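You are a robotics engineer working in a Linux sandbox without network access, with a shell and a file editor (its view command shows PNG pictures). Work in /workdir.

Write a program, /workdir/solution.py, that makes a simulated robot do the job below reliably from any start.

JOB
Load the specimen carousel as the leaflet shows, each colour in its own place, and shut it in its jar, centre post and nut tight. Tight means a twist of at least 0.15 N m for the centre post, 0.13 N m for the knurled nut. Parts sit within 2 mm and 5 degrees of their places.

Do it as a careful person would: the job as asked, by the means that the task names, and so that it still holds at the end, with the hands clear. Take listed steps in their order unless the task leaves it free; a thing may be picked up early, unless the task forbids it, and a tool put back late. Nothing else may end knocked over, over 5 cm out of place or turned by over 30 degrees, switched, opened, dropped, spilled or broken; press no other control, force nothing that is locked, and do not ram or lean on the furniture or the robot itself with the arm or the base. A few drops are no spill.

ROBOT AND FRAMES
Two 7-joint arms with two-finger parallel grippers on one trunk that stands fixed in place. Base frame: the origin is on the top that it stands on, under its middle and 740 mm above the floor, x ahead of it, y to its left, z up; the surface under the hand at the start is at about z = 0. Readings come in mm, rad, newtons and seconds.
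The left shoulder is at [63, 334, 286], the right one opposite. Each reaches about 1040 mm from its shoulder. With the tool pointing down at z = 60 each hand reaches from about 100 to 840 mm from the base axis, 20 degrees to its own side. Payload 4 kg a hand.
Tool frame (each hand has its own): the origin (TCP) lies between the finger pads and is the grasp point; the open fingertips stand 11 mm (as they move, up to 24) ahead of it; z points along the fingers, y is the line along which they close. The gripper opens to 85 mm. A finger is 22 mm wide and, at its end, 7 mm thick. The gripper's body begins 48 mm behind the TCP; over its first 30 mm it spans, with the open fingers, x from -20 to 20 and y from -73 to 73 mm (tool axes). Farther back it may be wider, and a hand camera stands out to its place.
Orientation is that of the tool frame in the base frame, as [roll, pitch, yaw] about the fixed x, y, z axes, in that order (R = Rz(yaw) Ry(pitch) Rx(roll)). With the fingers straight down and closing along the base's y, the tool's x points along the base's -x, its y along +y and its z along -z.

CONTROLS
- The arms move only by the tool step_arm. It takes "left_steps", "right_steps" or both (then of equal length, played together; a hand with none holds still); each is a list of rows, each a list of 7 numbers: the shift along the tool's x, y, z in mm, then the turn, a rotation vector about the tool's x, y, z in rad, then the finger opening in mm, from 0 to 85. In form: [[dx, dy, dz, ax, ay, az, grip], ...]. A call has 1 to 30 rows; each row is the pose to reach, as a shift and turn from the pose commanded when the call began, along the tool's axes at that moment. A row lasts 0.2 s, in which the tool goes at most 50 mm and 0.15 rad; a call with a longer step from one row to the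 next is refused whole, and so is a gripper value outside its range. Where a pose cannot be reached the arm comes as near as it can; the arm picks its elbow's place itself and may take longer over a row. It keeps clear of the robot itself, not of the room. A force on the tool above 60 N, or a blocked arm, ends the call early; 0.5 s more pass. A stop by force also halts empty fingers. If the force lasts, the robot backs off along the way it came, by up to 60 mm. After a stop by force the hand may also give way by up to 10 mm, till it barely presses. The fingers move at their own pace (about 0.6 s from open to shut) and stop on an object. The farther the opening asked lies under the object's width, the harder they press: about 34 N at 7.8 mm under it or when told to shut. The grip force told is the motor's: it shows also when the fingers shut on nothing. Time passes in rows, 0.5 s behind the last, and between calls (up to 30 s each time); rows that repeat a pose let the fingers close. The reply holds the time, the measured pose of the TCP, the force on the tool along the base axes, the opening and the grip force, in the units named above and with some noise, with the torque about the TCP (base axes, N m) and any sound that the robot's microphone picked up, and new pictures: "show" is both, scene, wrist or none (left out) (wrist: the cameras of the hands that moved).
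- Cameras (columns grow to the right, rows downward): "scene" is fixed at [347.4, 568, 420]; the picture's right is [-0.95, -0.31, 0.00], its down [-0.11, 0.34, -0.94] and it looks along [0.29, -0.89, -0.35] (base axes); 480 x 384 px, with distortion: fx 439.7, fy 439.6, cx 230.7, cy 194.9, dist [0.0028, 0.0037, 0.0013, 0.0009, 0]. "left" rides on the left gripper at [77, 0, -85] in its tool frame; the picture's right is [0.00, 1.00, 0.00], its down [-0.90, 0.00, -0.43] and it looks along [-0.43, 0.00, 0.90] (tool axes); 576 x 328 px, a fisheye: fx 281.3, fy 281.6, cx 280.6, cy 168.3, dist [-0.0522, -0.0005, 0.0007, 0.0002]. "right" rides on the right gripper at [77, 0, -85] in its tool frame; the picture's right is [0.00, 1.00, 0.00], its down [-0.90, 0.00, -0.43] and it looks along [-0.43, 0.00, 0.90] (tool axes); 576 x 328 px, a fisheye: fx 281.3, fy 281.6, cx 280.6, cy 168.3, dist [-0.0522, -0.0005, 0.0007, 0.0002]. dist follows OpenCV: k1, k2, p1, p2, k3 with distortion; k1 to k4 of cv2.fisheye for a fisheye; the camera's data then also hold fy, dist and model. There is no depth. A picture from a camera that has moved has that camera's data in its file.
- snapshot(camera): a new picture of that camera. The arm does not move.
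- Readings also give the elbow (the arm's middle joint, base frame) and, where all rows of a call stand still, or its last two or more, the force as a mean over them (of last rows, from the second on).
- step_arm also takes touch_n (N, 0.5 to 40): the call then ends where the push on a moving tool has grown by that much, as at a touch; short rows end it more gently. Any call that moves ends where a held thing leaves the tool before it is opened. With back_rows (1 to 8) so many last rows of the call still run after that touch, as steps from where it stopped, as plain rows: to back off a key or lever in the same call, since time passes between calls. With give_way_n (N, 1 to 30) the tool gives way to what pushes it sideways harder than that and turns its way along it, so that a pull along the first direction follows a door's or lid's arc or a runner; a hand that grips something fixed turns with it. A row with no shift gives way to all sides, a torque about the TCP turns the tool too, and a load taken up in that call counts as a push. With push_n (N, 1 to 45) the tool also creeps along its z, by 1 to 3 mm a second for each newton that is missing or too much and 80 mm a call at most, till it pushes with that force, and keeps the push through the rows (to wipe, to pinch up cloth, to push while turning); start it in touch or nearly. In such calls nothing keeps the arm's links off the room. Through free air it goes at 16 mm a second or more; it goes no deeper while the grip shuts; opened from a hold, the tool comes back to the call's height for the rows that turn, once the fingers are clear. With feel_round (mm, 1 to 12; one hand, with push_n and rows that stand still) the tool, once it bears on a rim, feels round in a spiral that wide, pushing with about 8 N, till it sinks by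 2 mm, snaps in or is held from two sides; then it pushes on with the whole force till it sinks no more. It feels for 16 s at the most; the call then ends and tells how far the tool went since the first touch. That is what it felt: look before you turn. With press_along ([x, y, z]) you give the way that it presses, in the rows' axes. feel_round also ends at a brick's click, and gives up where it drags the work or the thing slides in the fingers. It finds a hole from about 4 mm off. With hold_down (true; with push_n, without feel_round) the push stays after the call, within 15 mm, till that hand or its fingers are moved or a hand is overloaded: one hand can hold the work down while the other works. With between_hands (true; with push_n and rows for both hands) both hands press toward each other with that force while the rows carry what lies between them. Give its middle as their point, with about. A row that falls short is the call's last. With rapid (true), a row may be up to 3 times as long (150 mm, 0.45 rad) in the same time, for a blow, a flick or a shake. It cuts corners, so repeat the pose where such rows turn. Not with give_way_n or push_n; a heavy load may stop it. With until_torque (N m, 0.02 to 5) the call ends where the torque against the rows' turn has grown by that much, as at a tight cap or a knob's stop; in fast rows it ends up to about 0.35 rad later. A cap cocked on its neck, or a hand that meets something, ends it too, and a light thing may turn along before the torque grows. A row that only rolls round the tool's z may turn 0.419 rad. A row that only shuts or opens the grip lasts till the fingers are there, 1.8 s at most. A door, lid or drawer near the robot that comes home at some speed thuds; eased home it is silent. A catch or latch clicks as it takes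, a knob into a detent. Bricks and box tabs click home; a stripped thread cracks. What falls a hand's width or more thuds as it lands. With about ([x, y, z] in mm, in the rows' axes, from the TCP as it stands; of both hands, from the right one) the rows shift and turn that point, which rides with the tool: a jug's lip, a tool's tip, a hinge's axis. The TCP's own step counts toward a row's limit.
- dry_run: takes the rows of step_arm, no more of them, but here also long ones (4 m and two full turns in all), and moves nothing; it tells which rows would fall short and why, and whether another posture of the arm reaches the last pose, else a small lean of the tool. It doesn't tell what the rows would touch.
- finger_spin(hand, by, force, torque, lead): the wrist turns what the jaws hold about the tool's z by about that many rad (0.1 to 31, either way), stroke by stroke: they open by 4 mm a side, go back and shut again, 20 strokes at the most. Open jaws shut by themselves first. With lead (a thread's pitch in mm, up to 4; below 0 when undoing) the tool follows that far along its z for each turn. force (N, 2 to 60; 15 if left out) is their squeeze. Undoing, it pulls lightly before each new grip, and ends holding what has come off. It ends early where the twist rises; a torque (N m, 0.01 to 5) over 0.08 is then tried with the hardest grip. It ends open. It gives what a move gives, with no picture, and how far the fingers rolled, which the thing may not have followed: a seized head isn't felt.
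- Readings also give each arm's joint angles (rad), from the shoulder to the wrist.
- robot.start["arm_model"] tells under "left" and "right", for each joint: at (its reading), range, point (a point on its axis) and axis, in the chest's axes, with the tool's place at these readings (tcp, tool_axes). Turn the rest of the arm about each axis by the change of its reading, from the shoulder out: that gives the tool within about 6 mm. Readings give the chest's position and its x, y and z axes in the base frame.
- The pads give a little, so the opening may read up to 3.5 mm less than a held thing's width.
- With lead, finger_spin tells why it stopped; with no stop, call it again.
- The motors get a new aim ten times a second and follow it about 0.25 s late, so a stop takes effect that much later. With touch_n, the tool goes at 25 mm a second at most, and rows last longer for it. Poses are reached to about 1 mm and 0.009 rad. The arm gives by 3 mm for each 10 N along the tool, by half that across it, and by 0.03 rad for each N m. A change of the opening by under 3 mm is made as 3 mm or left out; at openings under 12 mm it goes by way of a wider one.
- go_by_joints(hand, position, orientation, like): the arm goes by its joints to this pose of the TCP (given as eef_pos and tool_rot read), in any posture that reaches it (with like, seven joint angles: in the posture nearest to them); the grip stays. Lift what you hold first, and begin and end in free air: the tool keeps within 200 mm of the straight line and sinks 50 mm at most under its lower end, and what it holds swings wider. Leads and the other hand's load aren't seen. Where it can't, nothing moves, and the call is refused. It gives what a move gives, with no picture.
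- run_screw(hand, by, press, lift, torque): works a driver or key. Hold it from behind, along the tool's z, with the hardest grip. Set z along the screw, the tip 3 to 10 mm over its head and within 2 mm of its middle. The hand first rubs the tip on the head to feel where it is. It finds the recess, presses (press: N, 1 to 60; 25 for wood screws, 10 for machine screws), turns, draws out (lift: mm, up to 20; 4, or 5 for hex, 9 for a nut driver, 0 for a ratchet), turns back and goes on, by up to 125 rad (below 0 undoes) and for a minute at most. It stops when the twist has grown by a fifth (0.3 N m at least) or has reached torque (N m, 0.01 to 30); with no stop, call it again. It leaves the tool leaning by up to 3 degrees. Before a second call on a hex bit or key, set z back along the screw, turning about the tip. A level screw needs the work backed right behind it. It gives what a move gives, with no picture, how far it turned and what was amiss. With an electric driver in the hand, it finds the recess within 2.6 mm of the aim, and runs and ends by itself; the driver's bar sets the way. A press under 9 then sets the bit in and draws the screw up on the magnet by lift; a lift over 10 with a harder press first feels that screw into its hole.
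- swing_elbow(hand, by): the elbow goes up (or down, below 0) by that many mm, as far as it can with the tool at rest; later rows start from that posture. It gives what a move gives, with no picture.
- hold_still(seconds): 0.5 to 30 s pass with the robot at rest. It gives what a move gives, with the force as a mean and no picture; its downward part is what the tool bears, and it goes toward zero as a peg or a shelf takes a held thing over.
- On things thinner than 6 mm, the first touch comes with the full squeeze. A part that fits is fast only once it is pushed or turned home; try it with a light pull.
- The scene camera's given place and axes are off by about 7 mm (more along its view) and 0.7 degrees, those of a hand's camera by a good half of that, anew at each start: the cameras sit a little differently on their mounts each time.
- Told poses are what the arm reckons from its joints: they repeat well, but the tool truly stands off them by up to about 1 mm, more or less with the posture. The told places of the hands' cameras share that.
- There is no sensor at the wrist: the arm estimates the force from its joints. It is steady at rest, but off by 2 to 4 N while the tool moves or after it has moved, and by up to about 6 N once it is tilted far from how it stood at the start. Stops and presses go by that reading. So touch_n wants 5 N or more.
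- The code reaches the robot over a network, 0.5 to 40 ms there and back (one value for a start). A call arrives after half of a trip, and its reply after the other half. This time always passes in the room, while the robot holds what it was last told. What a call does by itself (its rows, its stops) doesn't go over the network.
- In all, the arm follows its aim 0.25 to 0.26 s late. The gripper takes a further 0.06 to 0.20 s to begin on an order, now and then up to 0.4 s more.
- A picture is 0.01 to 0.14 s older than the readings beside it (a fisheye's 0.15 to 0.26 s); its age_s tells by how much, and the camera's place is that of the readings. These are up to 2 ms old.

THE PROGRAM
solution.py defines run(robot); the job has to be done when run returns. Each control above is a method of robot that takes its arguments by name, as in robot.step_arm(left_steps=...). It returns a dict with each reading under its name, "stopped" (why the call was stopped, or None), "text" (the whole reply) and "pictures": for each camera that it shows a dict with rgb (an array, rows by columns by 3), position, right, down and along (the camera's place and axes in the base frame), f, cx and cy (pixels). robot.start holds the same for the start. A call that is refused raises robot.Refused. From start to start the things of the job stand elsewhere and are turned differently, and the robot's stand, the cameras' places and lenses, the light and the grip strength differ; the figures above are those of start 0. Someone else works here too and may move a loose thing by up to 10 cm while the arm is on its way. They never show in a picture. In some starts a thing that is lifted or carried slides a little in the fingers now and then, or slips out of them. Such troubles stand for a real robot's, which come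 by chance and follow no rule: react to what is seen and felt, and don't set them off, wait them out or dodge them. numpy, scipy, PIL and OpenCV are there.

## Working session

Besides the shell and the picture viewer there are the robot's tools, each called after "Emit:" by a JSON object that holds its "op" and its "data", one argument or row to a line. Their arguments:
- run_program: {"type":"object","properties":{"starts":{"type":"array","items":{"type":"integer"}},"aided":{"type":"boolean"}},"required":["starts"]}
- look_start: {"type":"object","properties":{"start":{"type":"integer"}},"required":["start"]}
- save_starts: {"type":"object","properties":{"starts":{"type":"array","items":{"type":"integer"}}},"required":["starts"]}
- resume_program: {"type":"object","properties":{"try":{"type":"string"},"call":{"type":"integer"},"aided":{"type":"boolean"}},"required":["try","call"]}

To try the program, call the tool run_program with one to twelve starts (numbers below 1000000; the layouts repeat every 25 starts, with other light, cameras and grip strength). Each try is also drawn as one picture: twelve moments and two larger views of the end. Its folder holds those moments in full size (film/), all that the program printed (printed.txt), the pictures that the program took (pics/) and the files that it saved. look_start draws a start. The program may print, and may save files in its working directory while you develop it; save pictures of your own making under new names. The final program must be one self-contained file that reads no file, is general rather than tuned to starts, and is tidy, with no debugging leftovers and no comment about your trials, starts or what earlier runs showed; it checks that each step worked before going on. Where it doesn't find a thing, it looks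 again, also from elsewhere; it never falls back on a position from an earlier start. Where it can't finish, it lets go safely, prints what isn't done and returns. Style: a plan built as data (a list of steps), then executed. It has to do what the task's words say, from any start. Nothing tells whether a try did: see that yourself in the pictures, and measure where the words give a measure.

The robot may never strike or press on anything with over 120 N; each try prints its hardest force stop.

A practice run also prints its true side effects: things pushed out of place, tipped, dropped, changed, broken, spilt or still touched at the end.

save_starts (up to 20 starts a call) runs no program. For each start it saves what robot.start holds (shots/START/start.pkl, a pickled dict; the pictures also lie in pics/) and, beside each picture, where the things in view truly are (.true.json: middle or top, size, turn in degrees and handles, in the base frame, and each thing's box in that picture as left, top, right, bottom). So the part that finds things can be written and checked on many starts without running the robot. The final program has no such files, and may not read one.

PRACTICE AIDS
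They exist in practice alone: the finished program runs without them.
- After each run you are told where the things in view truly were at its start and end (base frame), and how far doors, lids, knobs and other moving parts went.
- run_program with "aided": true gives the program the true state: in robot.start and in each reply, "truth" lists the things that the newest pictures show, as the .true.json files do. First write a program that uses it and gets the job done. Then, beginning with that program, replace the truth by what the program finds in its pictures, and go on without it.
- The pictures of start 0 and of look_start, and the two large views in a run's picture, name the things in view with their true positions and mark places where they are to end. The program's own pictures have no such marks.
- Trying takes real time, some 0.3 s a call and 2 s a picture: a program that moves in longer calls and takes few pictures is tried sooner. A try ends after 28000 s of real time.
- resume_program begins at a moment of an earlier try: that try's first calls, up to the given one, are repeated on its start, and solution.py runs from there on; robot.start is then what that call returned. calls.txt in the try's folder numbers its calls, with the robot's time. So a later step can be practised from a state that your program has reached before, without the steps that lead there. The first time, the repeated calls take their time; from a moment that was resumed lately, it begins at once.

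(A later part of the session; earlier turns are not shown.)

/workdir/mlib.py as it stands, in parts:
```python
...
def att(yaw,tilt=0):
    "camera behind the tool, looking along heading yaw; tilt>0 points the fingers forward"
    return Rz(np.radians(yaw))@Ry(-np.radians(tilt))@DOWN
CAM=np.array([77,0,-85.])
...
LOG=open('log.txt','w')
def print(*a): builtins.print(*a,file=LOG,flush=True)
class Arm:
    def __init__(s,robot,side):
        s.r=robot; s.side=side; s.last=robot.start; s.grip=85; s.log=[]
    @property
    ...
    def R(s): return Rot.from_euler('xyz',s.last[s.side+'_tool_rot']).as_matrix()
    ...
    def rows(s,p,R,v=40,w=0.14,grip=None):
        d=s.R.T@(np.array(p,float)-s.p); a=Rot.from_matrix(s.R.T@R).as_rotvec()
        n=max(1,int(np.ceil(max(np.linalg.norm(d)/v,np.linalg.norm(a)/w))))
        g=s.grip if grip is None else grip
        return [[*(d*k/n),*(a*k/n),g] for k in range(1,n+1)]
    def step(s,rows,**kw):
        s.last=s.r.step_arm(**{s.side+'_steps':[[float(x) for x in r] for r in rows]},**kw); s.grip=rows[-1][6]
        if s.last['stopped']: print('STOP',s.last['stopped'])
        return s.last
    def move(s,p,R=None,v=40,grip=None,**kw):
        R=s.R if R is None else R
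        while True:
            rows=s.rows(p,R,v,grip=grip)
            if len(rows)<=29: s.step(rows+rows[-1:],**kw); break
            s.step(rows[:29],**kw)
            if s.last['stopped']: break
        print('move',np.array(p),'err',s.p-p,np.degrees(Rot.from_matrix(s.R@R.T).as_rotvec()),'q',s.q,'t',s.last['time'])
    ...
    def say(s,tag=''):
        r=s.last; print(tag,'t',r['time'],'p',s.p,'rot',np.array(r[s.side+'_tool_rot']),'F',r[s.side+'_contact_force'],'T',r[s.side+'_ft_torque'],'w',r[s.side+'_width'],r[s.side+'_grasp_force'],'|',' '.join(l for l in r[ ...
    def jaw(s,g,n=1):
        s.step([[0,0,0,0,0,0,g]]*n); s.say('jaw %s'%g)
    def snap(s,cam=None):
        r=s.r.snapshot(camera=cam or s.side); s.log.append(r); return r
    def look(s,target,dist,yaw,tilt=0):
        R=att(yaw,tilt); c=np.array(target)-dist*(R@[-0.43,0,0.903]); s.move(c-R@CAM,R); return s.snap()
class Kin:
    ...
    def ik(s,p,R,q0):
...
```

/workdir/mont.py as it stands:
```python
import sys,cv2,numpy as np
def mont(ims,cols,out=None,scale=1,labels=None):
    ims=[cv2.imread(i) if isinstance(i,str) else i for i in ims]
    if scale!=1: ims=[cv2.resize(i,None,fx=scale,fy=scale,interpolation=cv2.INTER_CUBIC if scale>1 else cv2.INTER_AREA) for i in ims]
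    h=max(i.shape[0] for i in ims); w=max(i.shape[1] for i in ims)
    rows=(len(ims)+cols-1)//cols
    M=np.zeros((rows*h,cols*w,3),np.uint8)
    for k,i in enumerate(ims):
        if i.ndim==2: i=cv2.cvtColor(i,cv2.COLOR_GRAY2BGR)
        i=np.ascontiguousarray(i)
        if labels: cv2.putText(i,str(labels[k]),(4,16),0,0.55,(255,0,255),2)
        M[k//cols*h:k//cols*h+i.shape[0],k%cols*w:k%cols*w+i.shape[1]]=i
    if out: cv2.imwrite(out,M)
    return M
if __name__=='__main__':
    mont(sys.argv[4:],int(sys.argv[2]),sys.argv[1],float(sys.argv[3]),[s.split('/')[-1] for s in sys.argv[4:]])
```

Emit:
{"op": "run_program", "data": {
  "starts": [0]
}}

```text
start 0: the program ran to its end; ended at 35 s after 29 calls; force stops 0; side effects: jar plate is still touched; picture: runs/007_start0/film.png
truly, at the start (base frame, mm): jar base middle [568.0, -354.0, 28.0], turned 134.0 degrees; carousel plate middle [386.0, -203.0, 12.0], turned 161.0 degrees; small mount middle [842.0, -364.0, 10.0], turned 117.0 degrees; grounding collar middle [925.0, -427.0, 5.0], turned 114.0 degrees; small mount middle [790.0, -346.0, 10.0], turned 113.0 degrees; grounding collar middle [763.0, -292.0, 5.0], turned 127.0 degrees; small mount middle [874.0, -402.0, 10.0], turned 117.0 degrees; grounding collar middle [859.0, -309.0, 5.0], turned 135.0 degrees; pin stub middle [496.0, -55.0, 13.0], turned 147.0 degrees; pin stub middle [522.0, -15.0, 13.0], turned 147.0 degrees; pin stub middle [416.0, -3.0, 13.0], turned 147.0 degrees; pin stub middle [442.0, 37.0, 13.0], turned 147.0 degrees; pin stub middle [603.0, -68.0, 13.0], turned 147.0 degrees; pin stub middle [536.0, -82.0, 13.0], turned 147.0 degrees; pin stub middle [482.0, 11.0, 13.0], turned 147.0 degrees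; pin stub middle [456.0, -29.0, 13.0], turned 147.0 degrees
truly, at the end (base frame, mm): jar base middle [568.0, -354.0, 28.0], turned 134.0 degrees; carousel plate middle [568.0, -353.0, 32.0], turned 134.0 degrees; small mount middle [842.0, -364.0, 10.0], turned 117.0 degrees; grounding collar middle [925.0, -427.0, 5.0], turned 114.0 degrees; small mount middle [790.0, -346.0, 10.0], turned 113.0 degrees; grounding collar middle [763.0, -292.0, 5.0], turned 127.0 degrees; small mount middle [874.0, -402.0, 10.0], turned 117.0 degrees; grounding collar middle [859.0, -309.0, 5.0], turned 135.0 degrees; pin stub middle [496.0, -55.0, 13.0], turned 147.0 degrees; pin stub middle [522.0, -15.0, 13.0], turned 147.0 degrees; pin stub middle [416.0, -3.0, 13.0], turned 147.0 degrees; pin stub middle [442.0, 37.0, 13.0], turned 147.0 degrees; pin stub middle [603.0, -68.0, 13.0], turned 147.0 degrees; pin stub middle [536.0, -82.0, 13.0], turned 147.0 degrees; pin stub middle [482.0, 11.0, 13.0], turned 147.0 degrees; pin stub middle [456.0, -29.0, 13.0], turned 147.0 degrees
```

```bash
cd /workdir; D=$(ls -d runs/*start* | tail -1); cut -c1-330 $D/log.txt;  python3 mont.py v/a.png 3 1.1 $(ls $D/pics/*.png | tail -n +4)
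```

```text
move [400 250 300] err [-0.1  0.5  0.1] [-0.09 -0.    0.09] q [ 0.24  0.12  0.01  1.76 -0.    1.27  2.92] t 1.9
move [ 386.3 -202.    75. ] err [-1.4  0.1  0.9] [0.09 0.02 0.08] q [ 0.32  0.48 -0.07  2.15  0.06  0.52 -0.25] t 12.2
move [ 386.3 -202.    75. ] err [1.  0.8 0.1] [0.2  0.04 0.08] q [ 0.32  0.49 -0.07  2.14  0.06  0.52 -0.25] t 13.2
move [ 386.3 -202.    75. ] err [-0.2 -1.  -0.2] [0.2  0.04 0.08] q [ 0.32  0.49 -0.07  2.14  0.06  0.51 -0.25] t 14.1
move [ 386.3 -202.    75. ] err [-0.3  0.8 -0.1] [-0.3  -0.17  0.14] q [ 0.34  0.49 -0.06  2.14  0.07  0.52 -0.27] t 15.0
move [ 386.3 -202.    75. ] err [0.  0.3 0.1] [ 0.2   0.03 -0.43] q [ 0.32  0.49 -0.06  2.14  0.05  0.52 -0.26] t 15.9
move [ 386.3 -202.    75. ] err [0.1 0.5 0.1] [-0.24 -0.16  0.08] q [ 0.33  0.49 -0.06  2.14  0.07  0.52 -0.26] t 16.8
move [ 386.3 -202.    36. ] err [ 0.  -0.6 -0.3] [0.04 0.3  0.08] q [ 0.33  0.59 -0.05  2.17  0.07  0.39 -0.26] t 18.3
move [ 386.3 -202.    36. ] err [ 0.1 -0.6  0. ] [0.05 0.24 0.08] q [ 0.33  0.59 -0.05  2.17  0.07  0.39 -0.26] t 19.2
move [ 386.3 -202.    36. ] err [0.  0.3 0.1] [-0.27 -0.34  0.08] q [ 0.35  0.58 -0.04  2.17  0.07  0.38 -0.27] t 20.1
move [ 386.3 -202.    36. ] err [0.1 0.2 0.2] [ 0.05  0.24 -0.03] q [ 0.33  0.59 -0.05  2.17  0.07  0.39 -0.26] t 21.0
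move [ 386.3 -202.    36. ] err [0.2 0.2 0.1] [ 0.25 -0.25 -0.03] q [ 0.33  0.58 -0.05  2.17  0.07  0.38 -0.26] t 21.9
 t 21.9 p [ 386.5 -201.8   36.1] rot [-3.14 -0.01  0.17] F [0.5, -0.5, 1.0] T [-0.03, 0.01, -0.06] w 34.3 0.0 | right joints allow a turn about the tool's z of: [4.014, -4.538]
jaw 10 t 23.0 p [ 386.6 -202.2   36.2] rot [-3.14 -0.01  0.17] F [-0.2, -1.1, 0.1] T [-0.1, -0.04, 0.01] w 22.1 33.4 | right joints allow a turn about the tool's z of: [4.014, -4.538]
move [ 386.3 -202.   100. ] err [ 0.2 -0.3  0.1] [0.07 0.13 0.03] q [ 0.31  0.43 -0.07  2.12  0.05  0.6  -0.24] t 24.6
lifted t 26.1 p [ 386.4 -202.3   99.9] rot [-3.14  0.    0.17] F [2.0, -0.2, -4.9] T [-0.12, 0.3, 0.18] w 22.1 34.1 | 
move [ 568.2 -353.4  100. ] err [-0.7 -0.3  0. ] [-0.26 -0.16 -0.12] q [-0.    0.68  0.07  1.58 -0.05  0.87 -0.21] t 28.0
move [ 568.2 -353.4  100. ] err [ 0.1  0.6 -0.5] [ 0.23  0.05 -0.12] q [-0.01  0.69  0.07  1.58 -0.06  0.88 -0.21] t 28.9
move [ 568.2 -353.4  100. ] err [ 0.2 -0.3  0. ] [ 0.23  0.05 -0.12] q [-0.01  0.69  0.07  1.58 -0.06  0.88 -0.2 ] t 29.8
move [ 568.2 -353.4  100. ] err [-0.7 -0.4  0.5] [-0.25 -0.1   0.4 ] q [-0.    0.68  0.07  1.58 -0.05  0.87 -0.2 ] t 30.7
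move [ 568.2 -353.4  100. ] err [-0.2  0.7 -0.6] [ 0.23  0.05 -0.06] q [-0.01  0.69  0.07  1.58 -0.06  0.88 -0.21] t 31.6
 t 31.6 p [ 568.  -352.7   99.4] rot [-3.14  0.   -0.3 ] F [-0.4, -1.3, -6.0] T [0.02, -0.04, -0.01] w 22.1 34.5 | right joints allow a turn about the tool's z of: [3.665, -4.189]
STOP stopped in row 12 (right hand): the force on the tool changed by as much as was asked; the commanded pose now lies on the row's line, as far along as the tool got
down t 34.7 p [ 568.5 -353.9   56.1] rot [-3.14  0.   -0.3 ] F [-0.2, -2.8, -3.1] T [0.12, -0.1, 0.02] w 22.1 33.6 | right joints allow a turn about the tool's z of: [3.665, -4.189] stopped in row 12 (right hand): the force on the tool changed by as much as was asked; the commanded pose now lies on the row's line, as far along a
real 156.15139937400818
```

View /workdir/v/a.png

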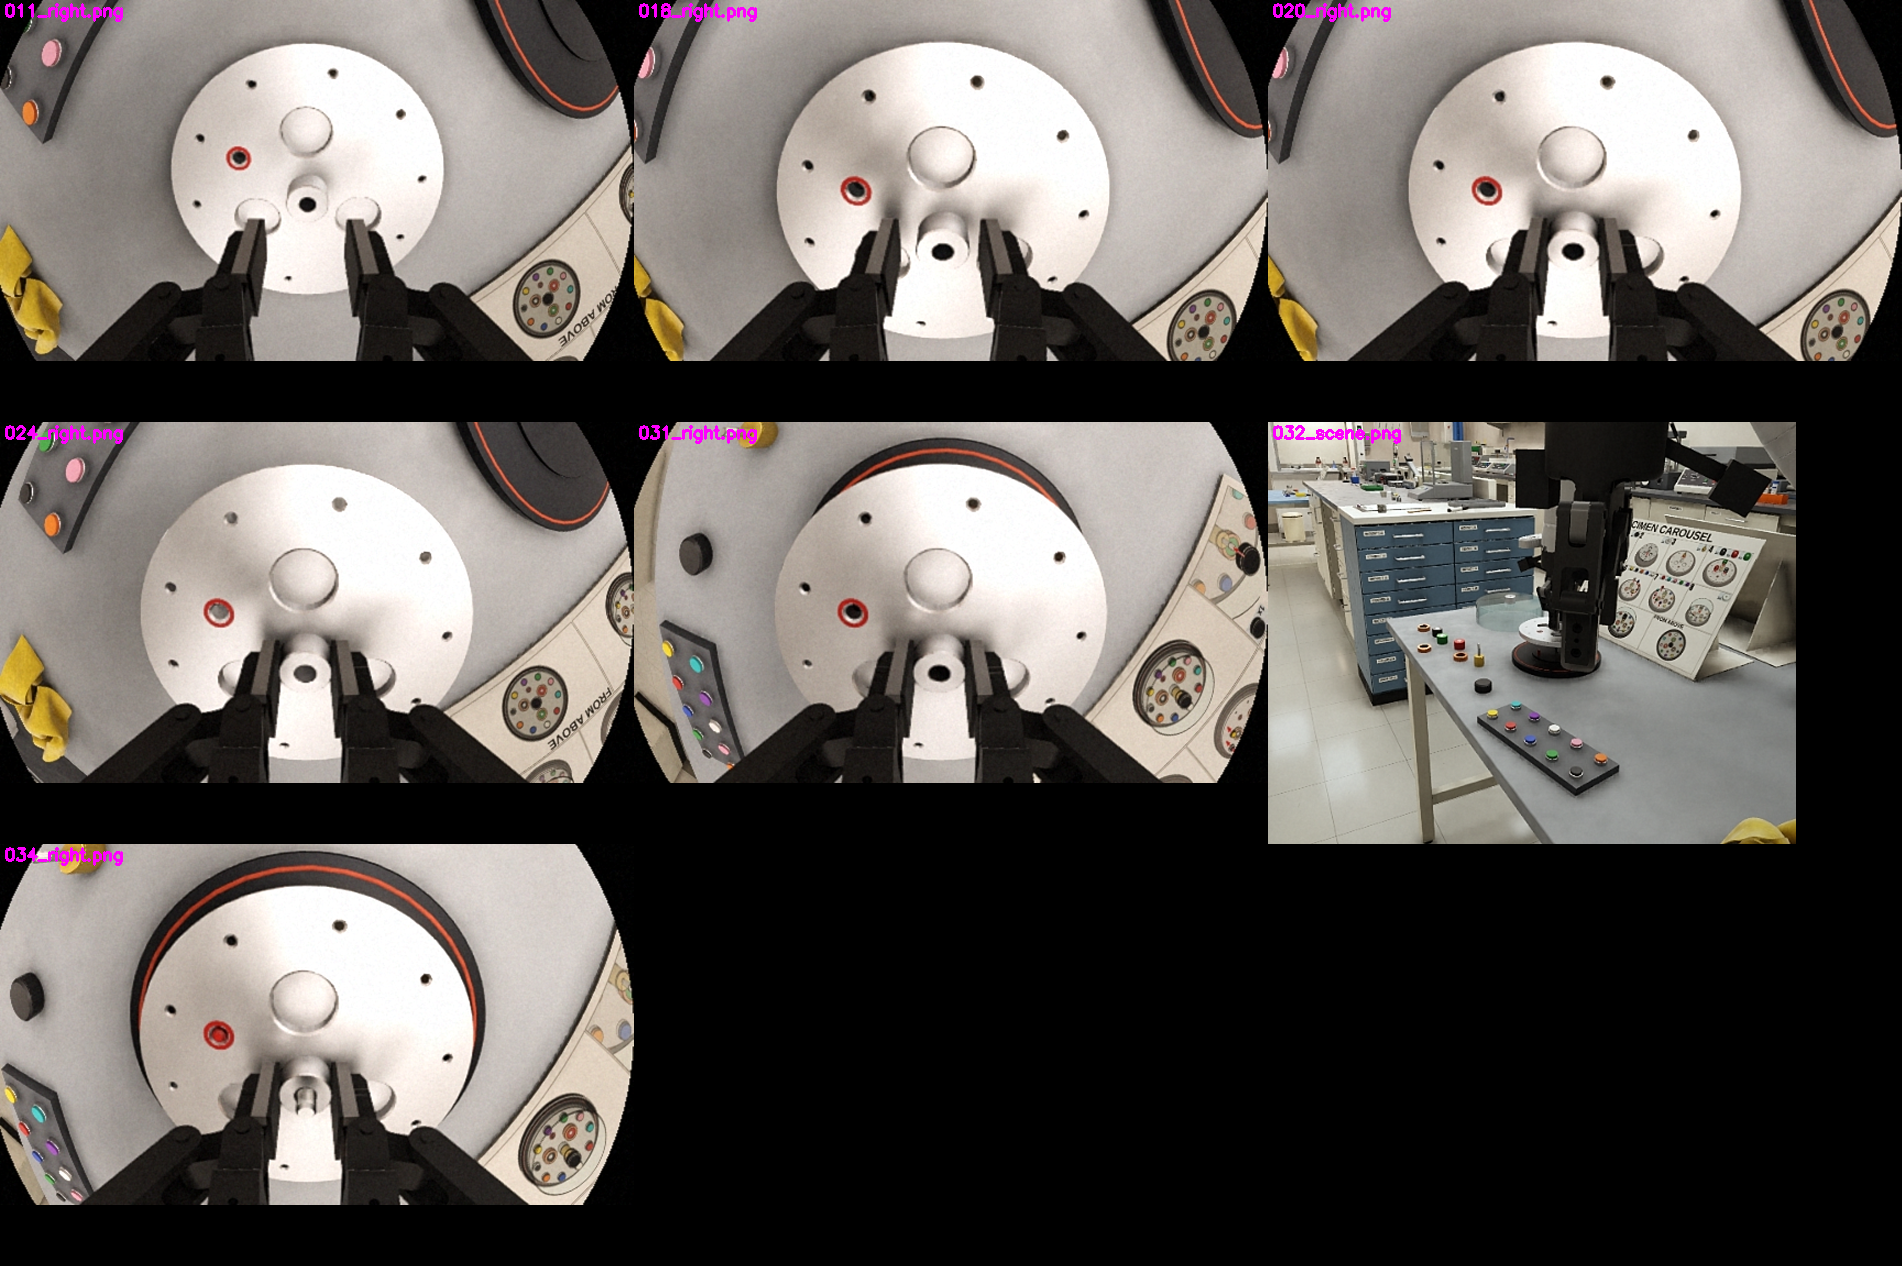

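```bash
cd /workdir; python3 - <<'E'
s=open('mlib.py').read()
s=s.replace("def print(*a): builtins.print(*a,file=LOG,flush=True)","T0=time.time()\ndef print(*a): builtins.print('[%d]'%(time.time()-T0),*a,file=LOG,flush=True)")
s=s.replace("if not l.startswith(('left_','right_','time','chest'))","if not l.startswith(('left_','right_','time','chest','right joints'))")
s=s.replace("""        if s.last['stopped']: print('STOP',s.last['stopped'])""","""        r=rows[-1]
        if s.last['stopped'] or 'push_n' in kw: s.cp,s.cR=s.p,s.R
        else: s.cp,s.cR=s.cp+s.cR@r[:3],s.cR@Rot.from_rotvec(r[3:6]).as_matrix()""")
s=s.replace("s.grip=85; s.log=[]","s.grip=85; s.log=[]; s.cp,s.cR=s.p,s.R")
s=s.replace("d=s.R.T@(np.array(p,float)-s.p); a=Rot.from_matrix(s.R.T@R).as_rotvec()","d=s.cR.T@(np.array(p,float)-s.cp); a=Rot.from_matrix(s.cR.T@R).as_rotvec()")
s=s.replace("R=s.R if R is None else R","R=s.cR if R is None else R")
s=s.replace("r=s.r.snapshot(camera=cam or s.side);","r=s.r.snapshot(camera=cam or s.side); print('snap');")
open('mlib.py','w').write(s)
E
cat > ex4.py <<'E'
def run(robot):
    A=Arm(robot,'right'); A.grip=10
    A.jaw(32); A.move([568.2,-353.4,110],att(180))
    P=np.array([713,-279.3,0])
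    A.move(P+[0,0,100],att(180),grip=34); A.snap()
    A.last=robot.hold_still(seconds=1); A.say('hold')
    A.move(P+[0,0,29],v=20); A.snap(); A.say()
    A.jaw(10); A.snap()
    A.move(P+[0,0,100],v=30); A.snap()
    B=np.array([568.2,-353.4,0])
    A.move(B+[0,0,95]); A.snap(); A.say()
    A.step([[0,0,k,0,0,0,10] for k in range(2,30,2)],touch_n=6); A.say('down'); A.snap()
    A.step([[0,0,0,0,0,0,10]]*3,push_n=8,feel_round=3); A.say('feel'); A.snap()
    A.last=robot.finger_spin(hand='right',by=6.3,lead=1.25,force=15,torque=.2); A.say('spin'); A.snap()
    A.last=robot.finger_spin(hand='right',by=12.6,lead=1.25,force=15,torque=.2); A.say('spin'); A.snap()
E
cat mlib.py ex4.py > solution.py; tail -3 runs/007_start0/calls.txt
```

```text
27 31.6 s snapshot
28 34.7 s step_arm
29 34.7 s snapshot
```

Emit:
{"op": "resume_program", "data": {
  "try": "007_start0",
  "call": 28
}}

```text
start 0: the program ran to its end; ended at 159 s after 21 calls; force stops 0; side effects: none; picture: runs/008_start0/film.png
truly, at the start (base frame, mm): jar base middle [568.0, -354.0, 28.0], turned 134.0 degrees; carousel plate middle [386.0, -203.0, 12.0], turned 161.0 degrees; small mount middle [842.0, -364.0, 10.0], turned 117.0 degrees; grounding collar middle [925.0, -427.0, 5.0], turned 114.0 degrees; small mount middle [790.0, -346.0, 10.0], turned 113.0 degrees; grounding collar middle [763.0, -292.0, 5.0], turned 127.0 degrees; small mount middle [874.0, -402.0, 10.0], turned 117.0 degrees; grounding collar middle [859.0, -309.0, 5.0], turned 135.0 degrees; pin stub middle [496.0, -55.0, 13.0], turned 147.0 degrees; pin stub middle [522.0, -15.0, 13.0], turned 147.0 degrees; pin stub middle [416.0, -3.0, 13.0], turned 147.0 degrees; pin stub middle [442.0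, 37.0, 13.0], turned 147.0 degrees; pin stub middle [603.0, -68.0, 13.0], turned 147.0 degrees; pin stub middle [536.0, -82.0, 13.0], turned 147.0 degrees; pin stub middle [482.0, 11.0, 13.0], turned 147.0 degrees; pin stub middle [456.0, -29.0, 13.0], turned 147.0 degrees
truly, at the end (base frame, mm): jar base middle [568.0, -353.0, 28.0], turned 134.0 degrees; carousel plate middle [568.0, -354.0, 32.0], turned 134.0 degrees; small mount middle [842.0, -364.0, 10.0], turned 117.0 degrees; grounding collar middle [925.0, -427.0, 5.0], turned 114.0 degrees; small mount middle [790.0, -346.0, 10.0], turned 113.0 degrees; grounding collar middle [763.0, -292.0, 5.0], turned 127.0 degrees; small mount middle [874.0, -402.0, 10.0], turned 117.0 degrees; grounding collar middle [859.0, -309.0, 5.0], turned 135.0 degrees; pin stub middle [496.0, -55.0, 13.0], turned 147.0 degrees; pin stub middle [522.0, -15.0, 13.0], turned 147.0 degrees; pin stub middle [416.0, -3.0, 13.0], turned 147.0 degrees; pin stub middle [442.0, 37.0, 13.0], turned 147.0 degrees; pin stub middle [603.0, -68.0, 13.0], turned 147.0 degrees; pin stub middle [536.0, -82.0, 13.0], turned 147.0 degrees; pin stub middle [482.0, 11.0, 13.0], turned 147.0 degrees; pin stub middle [456.0, -29.0, 13.0], turned 147.0 degrees
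```

```bash
cd /workdir; D=$(ls -d runs/*start* | tail -1); cut -c1-530 $D/log.txt;  python3 mont.py v/a.png 3 1.1 $(ls $D/pics/*right.png | tail -n 9)
```

```text
[141] jaw 32 t 35.6 p [ 568.4 -353.1   56.4] rot [-3.14  0.   -0.3 ] F [-0.1, -1.5, 0.8] T [0.17, -0.01, -0.03] w 31.7 0.0 | 
[144] move [ 568.2 -353.4  110. ] err [-0.7  0.9  0.3] [-0.09 -0.    0.11] q [-0.06  0.67 -0.02  1.57  0.01  0.9   0.04] t 36.9
[149] move [ 713.  -279.3  100. ] err [-0.1  1.1 -0.7] [-0.09  0.11  0.11] q [ 0.08  1.01  0.    0.88  0.    1.25 -0.08] t 38.6
[150] snap
[154] hold t 40.2 p [ 712.7 -278.5   99.6] rot [3.14 0.   0.  ] F [-0.8, 0.4, 0.3] T [-0.26, -0.13, 0.0] w 34.3 0.1 | 
[157] move [ 713.  -279.3   29. ] err [-0.1  0.6 -0.8] [-0.09 -0.    0.11] q [ 0.08  1.09  0.    0.94 -0.    1.11 -0.07] t 41.7
[159] snap
[159]  t 41.7 p [ 712.9 -278.7   28.2] rot [3.14 0.   0.  ] F [0.2, -0.4, 2.4] T [-0.03, 0.14, 0.08] w 34.6 0.1 | 
[163] jaw 10 t 42.6 p [ 712.7 -278.7   27.8] rot [3.14 0.   0.  ] F [0.0, -0.8, 2.3] T [0.02, 0.09, 0.06] w 19.5 31.6 | 
[165] snap
[172] move [ 713.  -279.3  100. ] err [-0.4  0.7 -0.1] [-0.09 -0.    0.11] q [ 0.08  1.01  0.    0.88 -0.    1.25 -0.07] t 43.9
[174] snap
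[183] move [ 568.2 -353.4   95. ] err [-1.   1.   0.3] [ 0.02 -0.11  0.11] q [-0.06  0.69 -0.01  1.59  0.01  0.86  0.04] t 45.4
[185] snap
[185]  t 45.4 p [ 567.2 -352.4   95.3] rot [ 3.14 -0.    0.  ] F [0.1, -0.4, 0.1] T [0.06, 0.08, -0.04] w 9.2 0.1 | stopped in row 6 (right hand): the held thing left the tool; the commanded pose is now the measured one
[196] down t 48.3 p [ 567.6 -353.2   76.9] rot [ 3.14 -0.    0.  ] F [0.6, -1.8, 2.0] T [0.0, 0.22, -0.04] w 9.6 0.8 | stopped in row 12 (right hand): the force on the tool changed by as much as was asked; the commanded pose now lies on the row's line, as far along as the tool got
[198] snap
[491] feel t 66.4 p [ 563.8 -353.4   68.1] rot [ 3.14 -0.01 -0.02] F [1.4, 0.4, 9.7] T [-0.39, 0.35, 0.07] w 10.6 0.3 | the right tool went since the first touch: [-3.2, -0.6, 0.0]
[494] snap
[695] spin t 92.5 p [ 568.9 -354.4   69. ] rot [-3.14  0.    3.1 ] F [1.2, -1.3, 0.7] T [-0.01, 0.2, 0.11] w 13.9 0.0 | fingers rolled: 6.301 strokes: 3
[697] snap
[1111] spin t 159.1 p [ 568.6 -354.4   71. ] rot [-3.14  0.   -1.34] F [0.8, 0.3, -0.2] T [-0.08, 0.31, 0.04] w 13.9 0.1 | fingers rolled: 6.877 strokes: 7 stopped: it turns too hard, or the strokes slip, at about 0.19 N m
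[1113] snap
```

View /workdir/v/a.png

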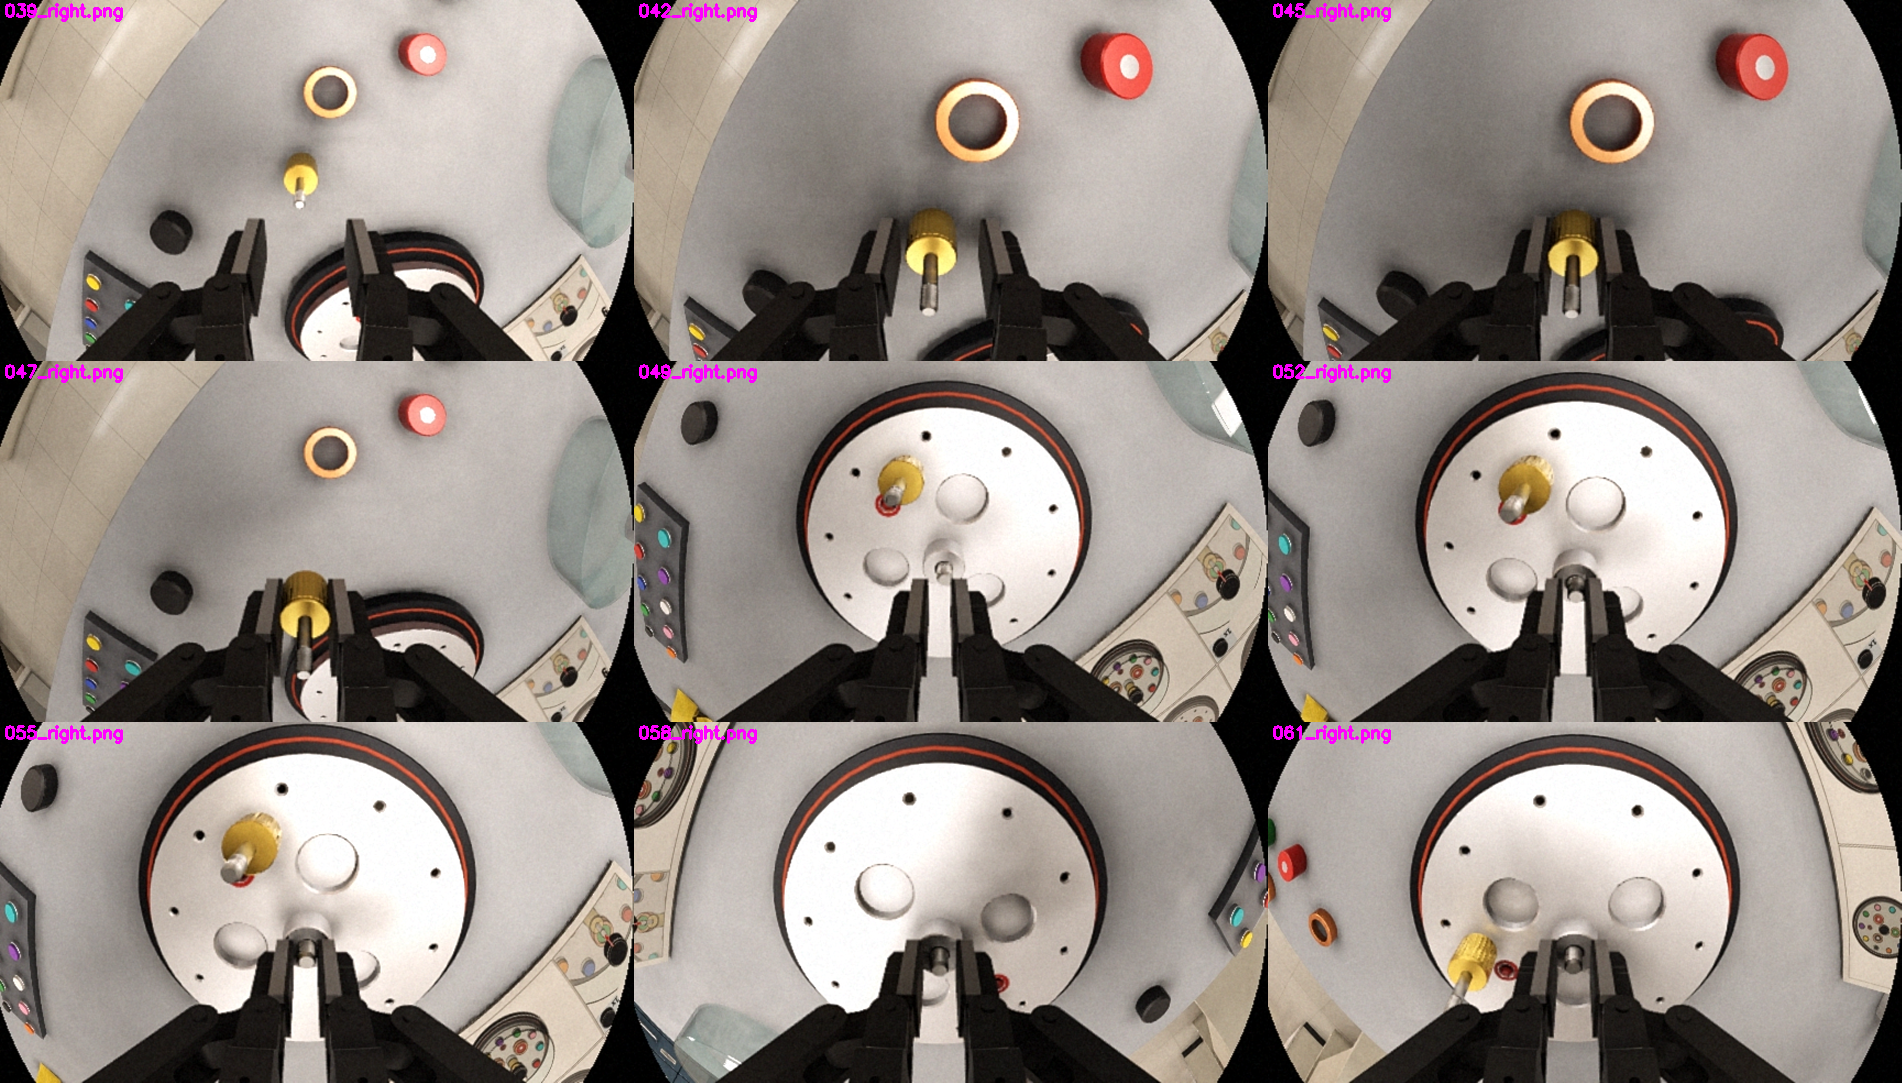

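```bash
cd /workdir; ls; ls runs; cat runs/008_start0/calls.txt | tail -24; for d in runs/00[4-8]*; do echo $d $(stat -c %y $d/solution.py | cut -c12-19) $(stat -c %y $d/pics/000_scene.png | cut -c12-19) $(ls -t $d/pics/*.png | head -1 | xargs stat -c %y | cut -c12-19) $(stat -c %y $d/film.png | cut -c12-19); done; cat mlib.py
```

```text
camlib.py
ex1.py
ex2.py
ex3.py
ex4.py
fitlib.py
geo1.py
geo2.pkl
geo2.py
geo3.py
leaf.py
mlib.py
mont.py
pics
runs
shots
solution.py
start0
up.py
v
002_start1
004_start0
004_start1
005_start0
005_start1
006_start0
007_start0
008_start0
26 31.6 s snapshot
27 31.6 s snapshot
28 34.7 s step_arm
29 35.6 s step_arm
30 36.9 s step_arm
31 38.6 s step_arm
32 38.6 s snapshot
33 40.2 s hold_still
34 41.7 s step_arm
35 41.7 s snapshot
36 42.6 s step_arm
37 42.6 s snapshot
38 43.9 s step_arm
39 43.9 s snapshot
40 45.4 s step_arm
41 45.4 s snapshot
42 48.3 s step_arm
43 48.3 s snapshot
44 66.4 s step_arm
45 66.4 s snapshot
46 92.5 s finger_spin
47 92.5 s snapshot
48 159.1 s finger_spin
49 159.1 s snapshot
runs/004_start0 15:35:17 00:00:00 00:00:00 00:00:00
runs/004_start1 15:35:15 00:00:00 00:00:00 00:00:00
runs/005_start0 15:37:26 00:00:00 00:00:00 00:00:00
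runs/005_start1 15:37:26 00:00:00 00:00:00 00:00:00
runs/006_start0 15:41:25 00:00:00 00:00:00 00:00:00
runs/007_start0 15:52:07 00:00:00 00:00:00 00:00:00
runs/008_start0 15:57:39 00:00:00 00:00:00
import numpy as np, pickle
from scipy.spatial.transform import Rotation as Rot
np.set_printoptions(precision=2,suppress=True,linewidth=200)
DOWN=np.diag([-1.,1,-1])
def Rz(a): return Rot.from_euler('z',a).as_matrix()
def Ry(a): return Rot.from_euler('y',a).as_matrix()
def att(yaw,tilt=0):
    "camera behind the tool, looking along heading yaw; tilt>0 points the fingers forward"
    return Rz(np.radians(yaw))@Ry(-np.radians(tilt))@DOWN
CAM=np.array([77,0,-85.])
import builtins,time
LOG=open('log.txt','w')
T0=time.time()
def print(*a): builtins.print('[%d]'%(time.time()-T0),*a,file=LOG,flush=True)
class Arm:
    def __init__(s,robot,side):
        s.r=robot; s.side=side; s.last=robot.start; s.grip=85; s.log=[]; s.cp,s.cR=s.p,s.R
    @property
    def p(s): return np.array(s.last[s.side+'_eef_pos'])
    @property
    def R(s): return Rot.from_euler('xyz',s.last[s.side+'_tool_rot']).as_matrix()
    @property
    def q(s): return np.array(s.last[s.side+'_joint angles'])
    def rows(s,p,R,v=40,w=0.14,grip=None):
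        d=s.cR.T@(np.array(p,float)-s.cp); a=Rot.from_matrix(s.cR.T@R).as_rotvec()
        n=max(1,int(np.ceil(max(np.linalg.norm(d)/v,np.linalg.norm(a)/w))))
        g=s.grip if grip is None else grip
        return [[*(d*k/n),*(a*k/n),g] for k in range(1,n+1)]
    def step(s,rows,**kw):
        s.last=s.r.step_arm(**{s.side+'_steps':[[float(x) for x in r] for r in rows]},**kw); s.grip=rows[-1][6]
        r=rows[-1]
        if s.last['stopped'] or 'push_n' in kw: s.cp,s.cR=s.p,s.R
        else: s.cp,s.cR=s.cp+s.cR@r[:3],s.cR@Rot.from_rotvec(r[3:6]).as_matrix()
        return s.last
    def move(s,p,R=None,v=40,grip=None,**kw):
        R=s.cR if R is None else R
        while True:
            rows=s.rows(p,R,v,grip=grip)
            if len(rows)<=29: s.step(rows+rows[-1:],**kw); break
            s.step(rows[:29],**kw)
            if s.last['stopped']: break
        print('move',np.array(p),'err',s.p-p,np.degrees(Rot.from_matrix(s.R@R.T).as_rotvec()),'q',s.q,'t',s.last['time'])
    def fine(s,p,R=None,n=3,tol=.2):
        for _ in range(n):
            if np.linalg.norm(s.p-p)<tol: break
            s.move(p,R)
    def say(s,tag=''):
        r=s.last; print(tag,'t',r['time'],'p',s.p,'rot',np.array(r[s.side+'_tool_rot']),'F',r[s.side+'_contact_force'],'T',r[s.side+'_ft_torque'],'w',r[s.side+'_width'],r[s.side+'_grasp_force'],'|',' '.join(l for l in r['text'].split('\n') if not l.startswith(('left_','right_','time','chest','right joints'))))
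    def jaw(s,g,n=1):
        s.step([[0,0,0,0,0,0,g]]*n); s.say('jaw %s'%g)
    def snap(s,cam=None):
        r=s.r.snapshot(camera=cam or s.side); print('snap'); s.log.append(r); return r
    def look(s,target,dist,yaw,tilt=0):
        R=att(yaw,tilt); c=np.array(target)-dist*(R@[-0.43,0,0.903]); s.move(c-R@CAM,R); return s.snap()
class Kin:
    def __init__(s,start,side):
        m=start['arm_model'][side]; s.at=np.array(m['at']); s.pt=np.array(m['point']); s.ax=np.array(m['axis']); s.ax/=np.linalg.norm(s.ax,axis=1)[:,None]
        s.lim=np.array(m['range']); s.tcp=np.array(m['tcp']); s.T=np.array(m['tool_axes']).T; s.o=np.array(start['chest position']); s.C=np.array(start['chest axes']).T
    def fk(s,q):
        R=s.C.copy(); t=s.o.copy(); P=[];A=[]
        for i in range(7):
            P.append(R@s.pt[i]+t); A.append(R@s.ax[i]); r=Rot.from_rotvec(s.ax[i]*(q[i]-s.at[i])).as_matrix()
            t=t+R@(s.pt[i]-r@s.pt[i]); R=R@r
        return R@s.tcp+t,R@s.T,np.array(P),np.array(A)
    def ik(s,p,R,q0):
        q=np.array(q0,float)
        for _ in range(100):
            pp,RR,P,A=s.fk(q); e=np.r_[(p-pp)/300,Rot.from_matrix(R@RR.T).as_rotvec()]
            J=np.r_[np.cross(A,pp-P).T/300,A.T]; J[:,2]=0
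            dq=J.T@np.linalg.solve(J@J.T+1e-3*np.eye(6),e); q=np.clip(q+dq*min(1,0.3/max(np.abs(dq).max(),1e-9)),s.lim[:,0],s.lim[:,1])
            if np.abs(e).max()<1e-4: break
        return q,np.abs(e).max()*300stat: cannot statx 'runs/008_start0/pics/000_scene.png': No such file or directory
```

```bash
cd /workdir
cat > ex5.py <<'E'
def run(robot):
    L=Arm(robot,'left'); A=Arm(robot,'right'); K=Kin(robot.start,'right')
    builtins.print(time.strftime('%H:%M:%S'))
    L.move([250,380,330],att(0))
    A.move([A.p[0],A.p[1],400])
    def pose(c,yaw=180,tilt=-25.5):
        R=att(yaw,tilt); return np.array(c)-R@CAM,R
    p,R=pose([440,-170,450]); q,_=K.ik(p,R,[0,0.6,0,1.3,0,1.2,0])
    A.last=robot.go_by_joints(hand='right',position=list(p),orientation=list(Rot.from_matrix(R).as_euler('xyz')),like=list(q)); A.cp,A.cR=p,R
    T=A.snap()['truth']; T=T['things'] if isinstance(T,dict) else T
    A.move(*pose([660,-360,380])); A.snap()
    A.move(*pose([880,-400,320])); A.snap()
    get=lambda n:[np.array(t['centre']) for t in T if t['name']==n]
    for c in sorted(get('grounding collar'),key=lambda c:-c[0])[:1]+sorted(get('small mount'),key=lambda c:-c[0])[:2]:
        d=c[:2]-[62,-334]; yaw=180+np.degrees(np.arctan2(d[1],d[0])); r=np.linalg.norm(d)
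        tilt=-np.degrees(np.arcsin(np.clip((r-700)/330,0,.75))); R=att(yaw,tilt)
        A.move([c[0],c[1],10]-R[:,2]*85,R,grip=44); A.snap()
    A.move([650,-380,150],att(180),grip=85)
    b=get('jar base')[0]
    for yaw in (100,180,260):
        A.move([b[0],b[1],100],att(yaw)); A.snap()
    o=np.array([337,-412,40.]); A.look(o+[25,-20,0],210,-130,10)
    b=get('carousel plate')[0]
    A.move([b[0],b[1],110],att(190)); A.snap()
    s=np.mean(get('pin stub'),0)
    A.move(*pose([s[0],s[1],250],200,-15)); A.snap()
    A.move([*get('pin stub')[0][:2],75],att(200),grip=30); A.snap()
    builtins.print(time.strftime('%H:%M:%S'))
E
cat mlib.py ex5.py > solution.py
```

```text
(no output)
```

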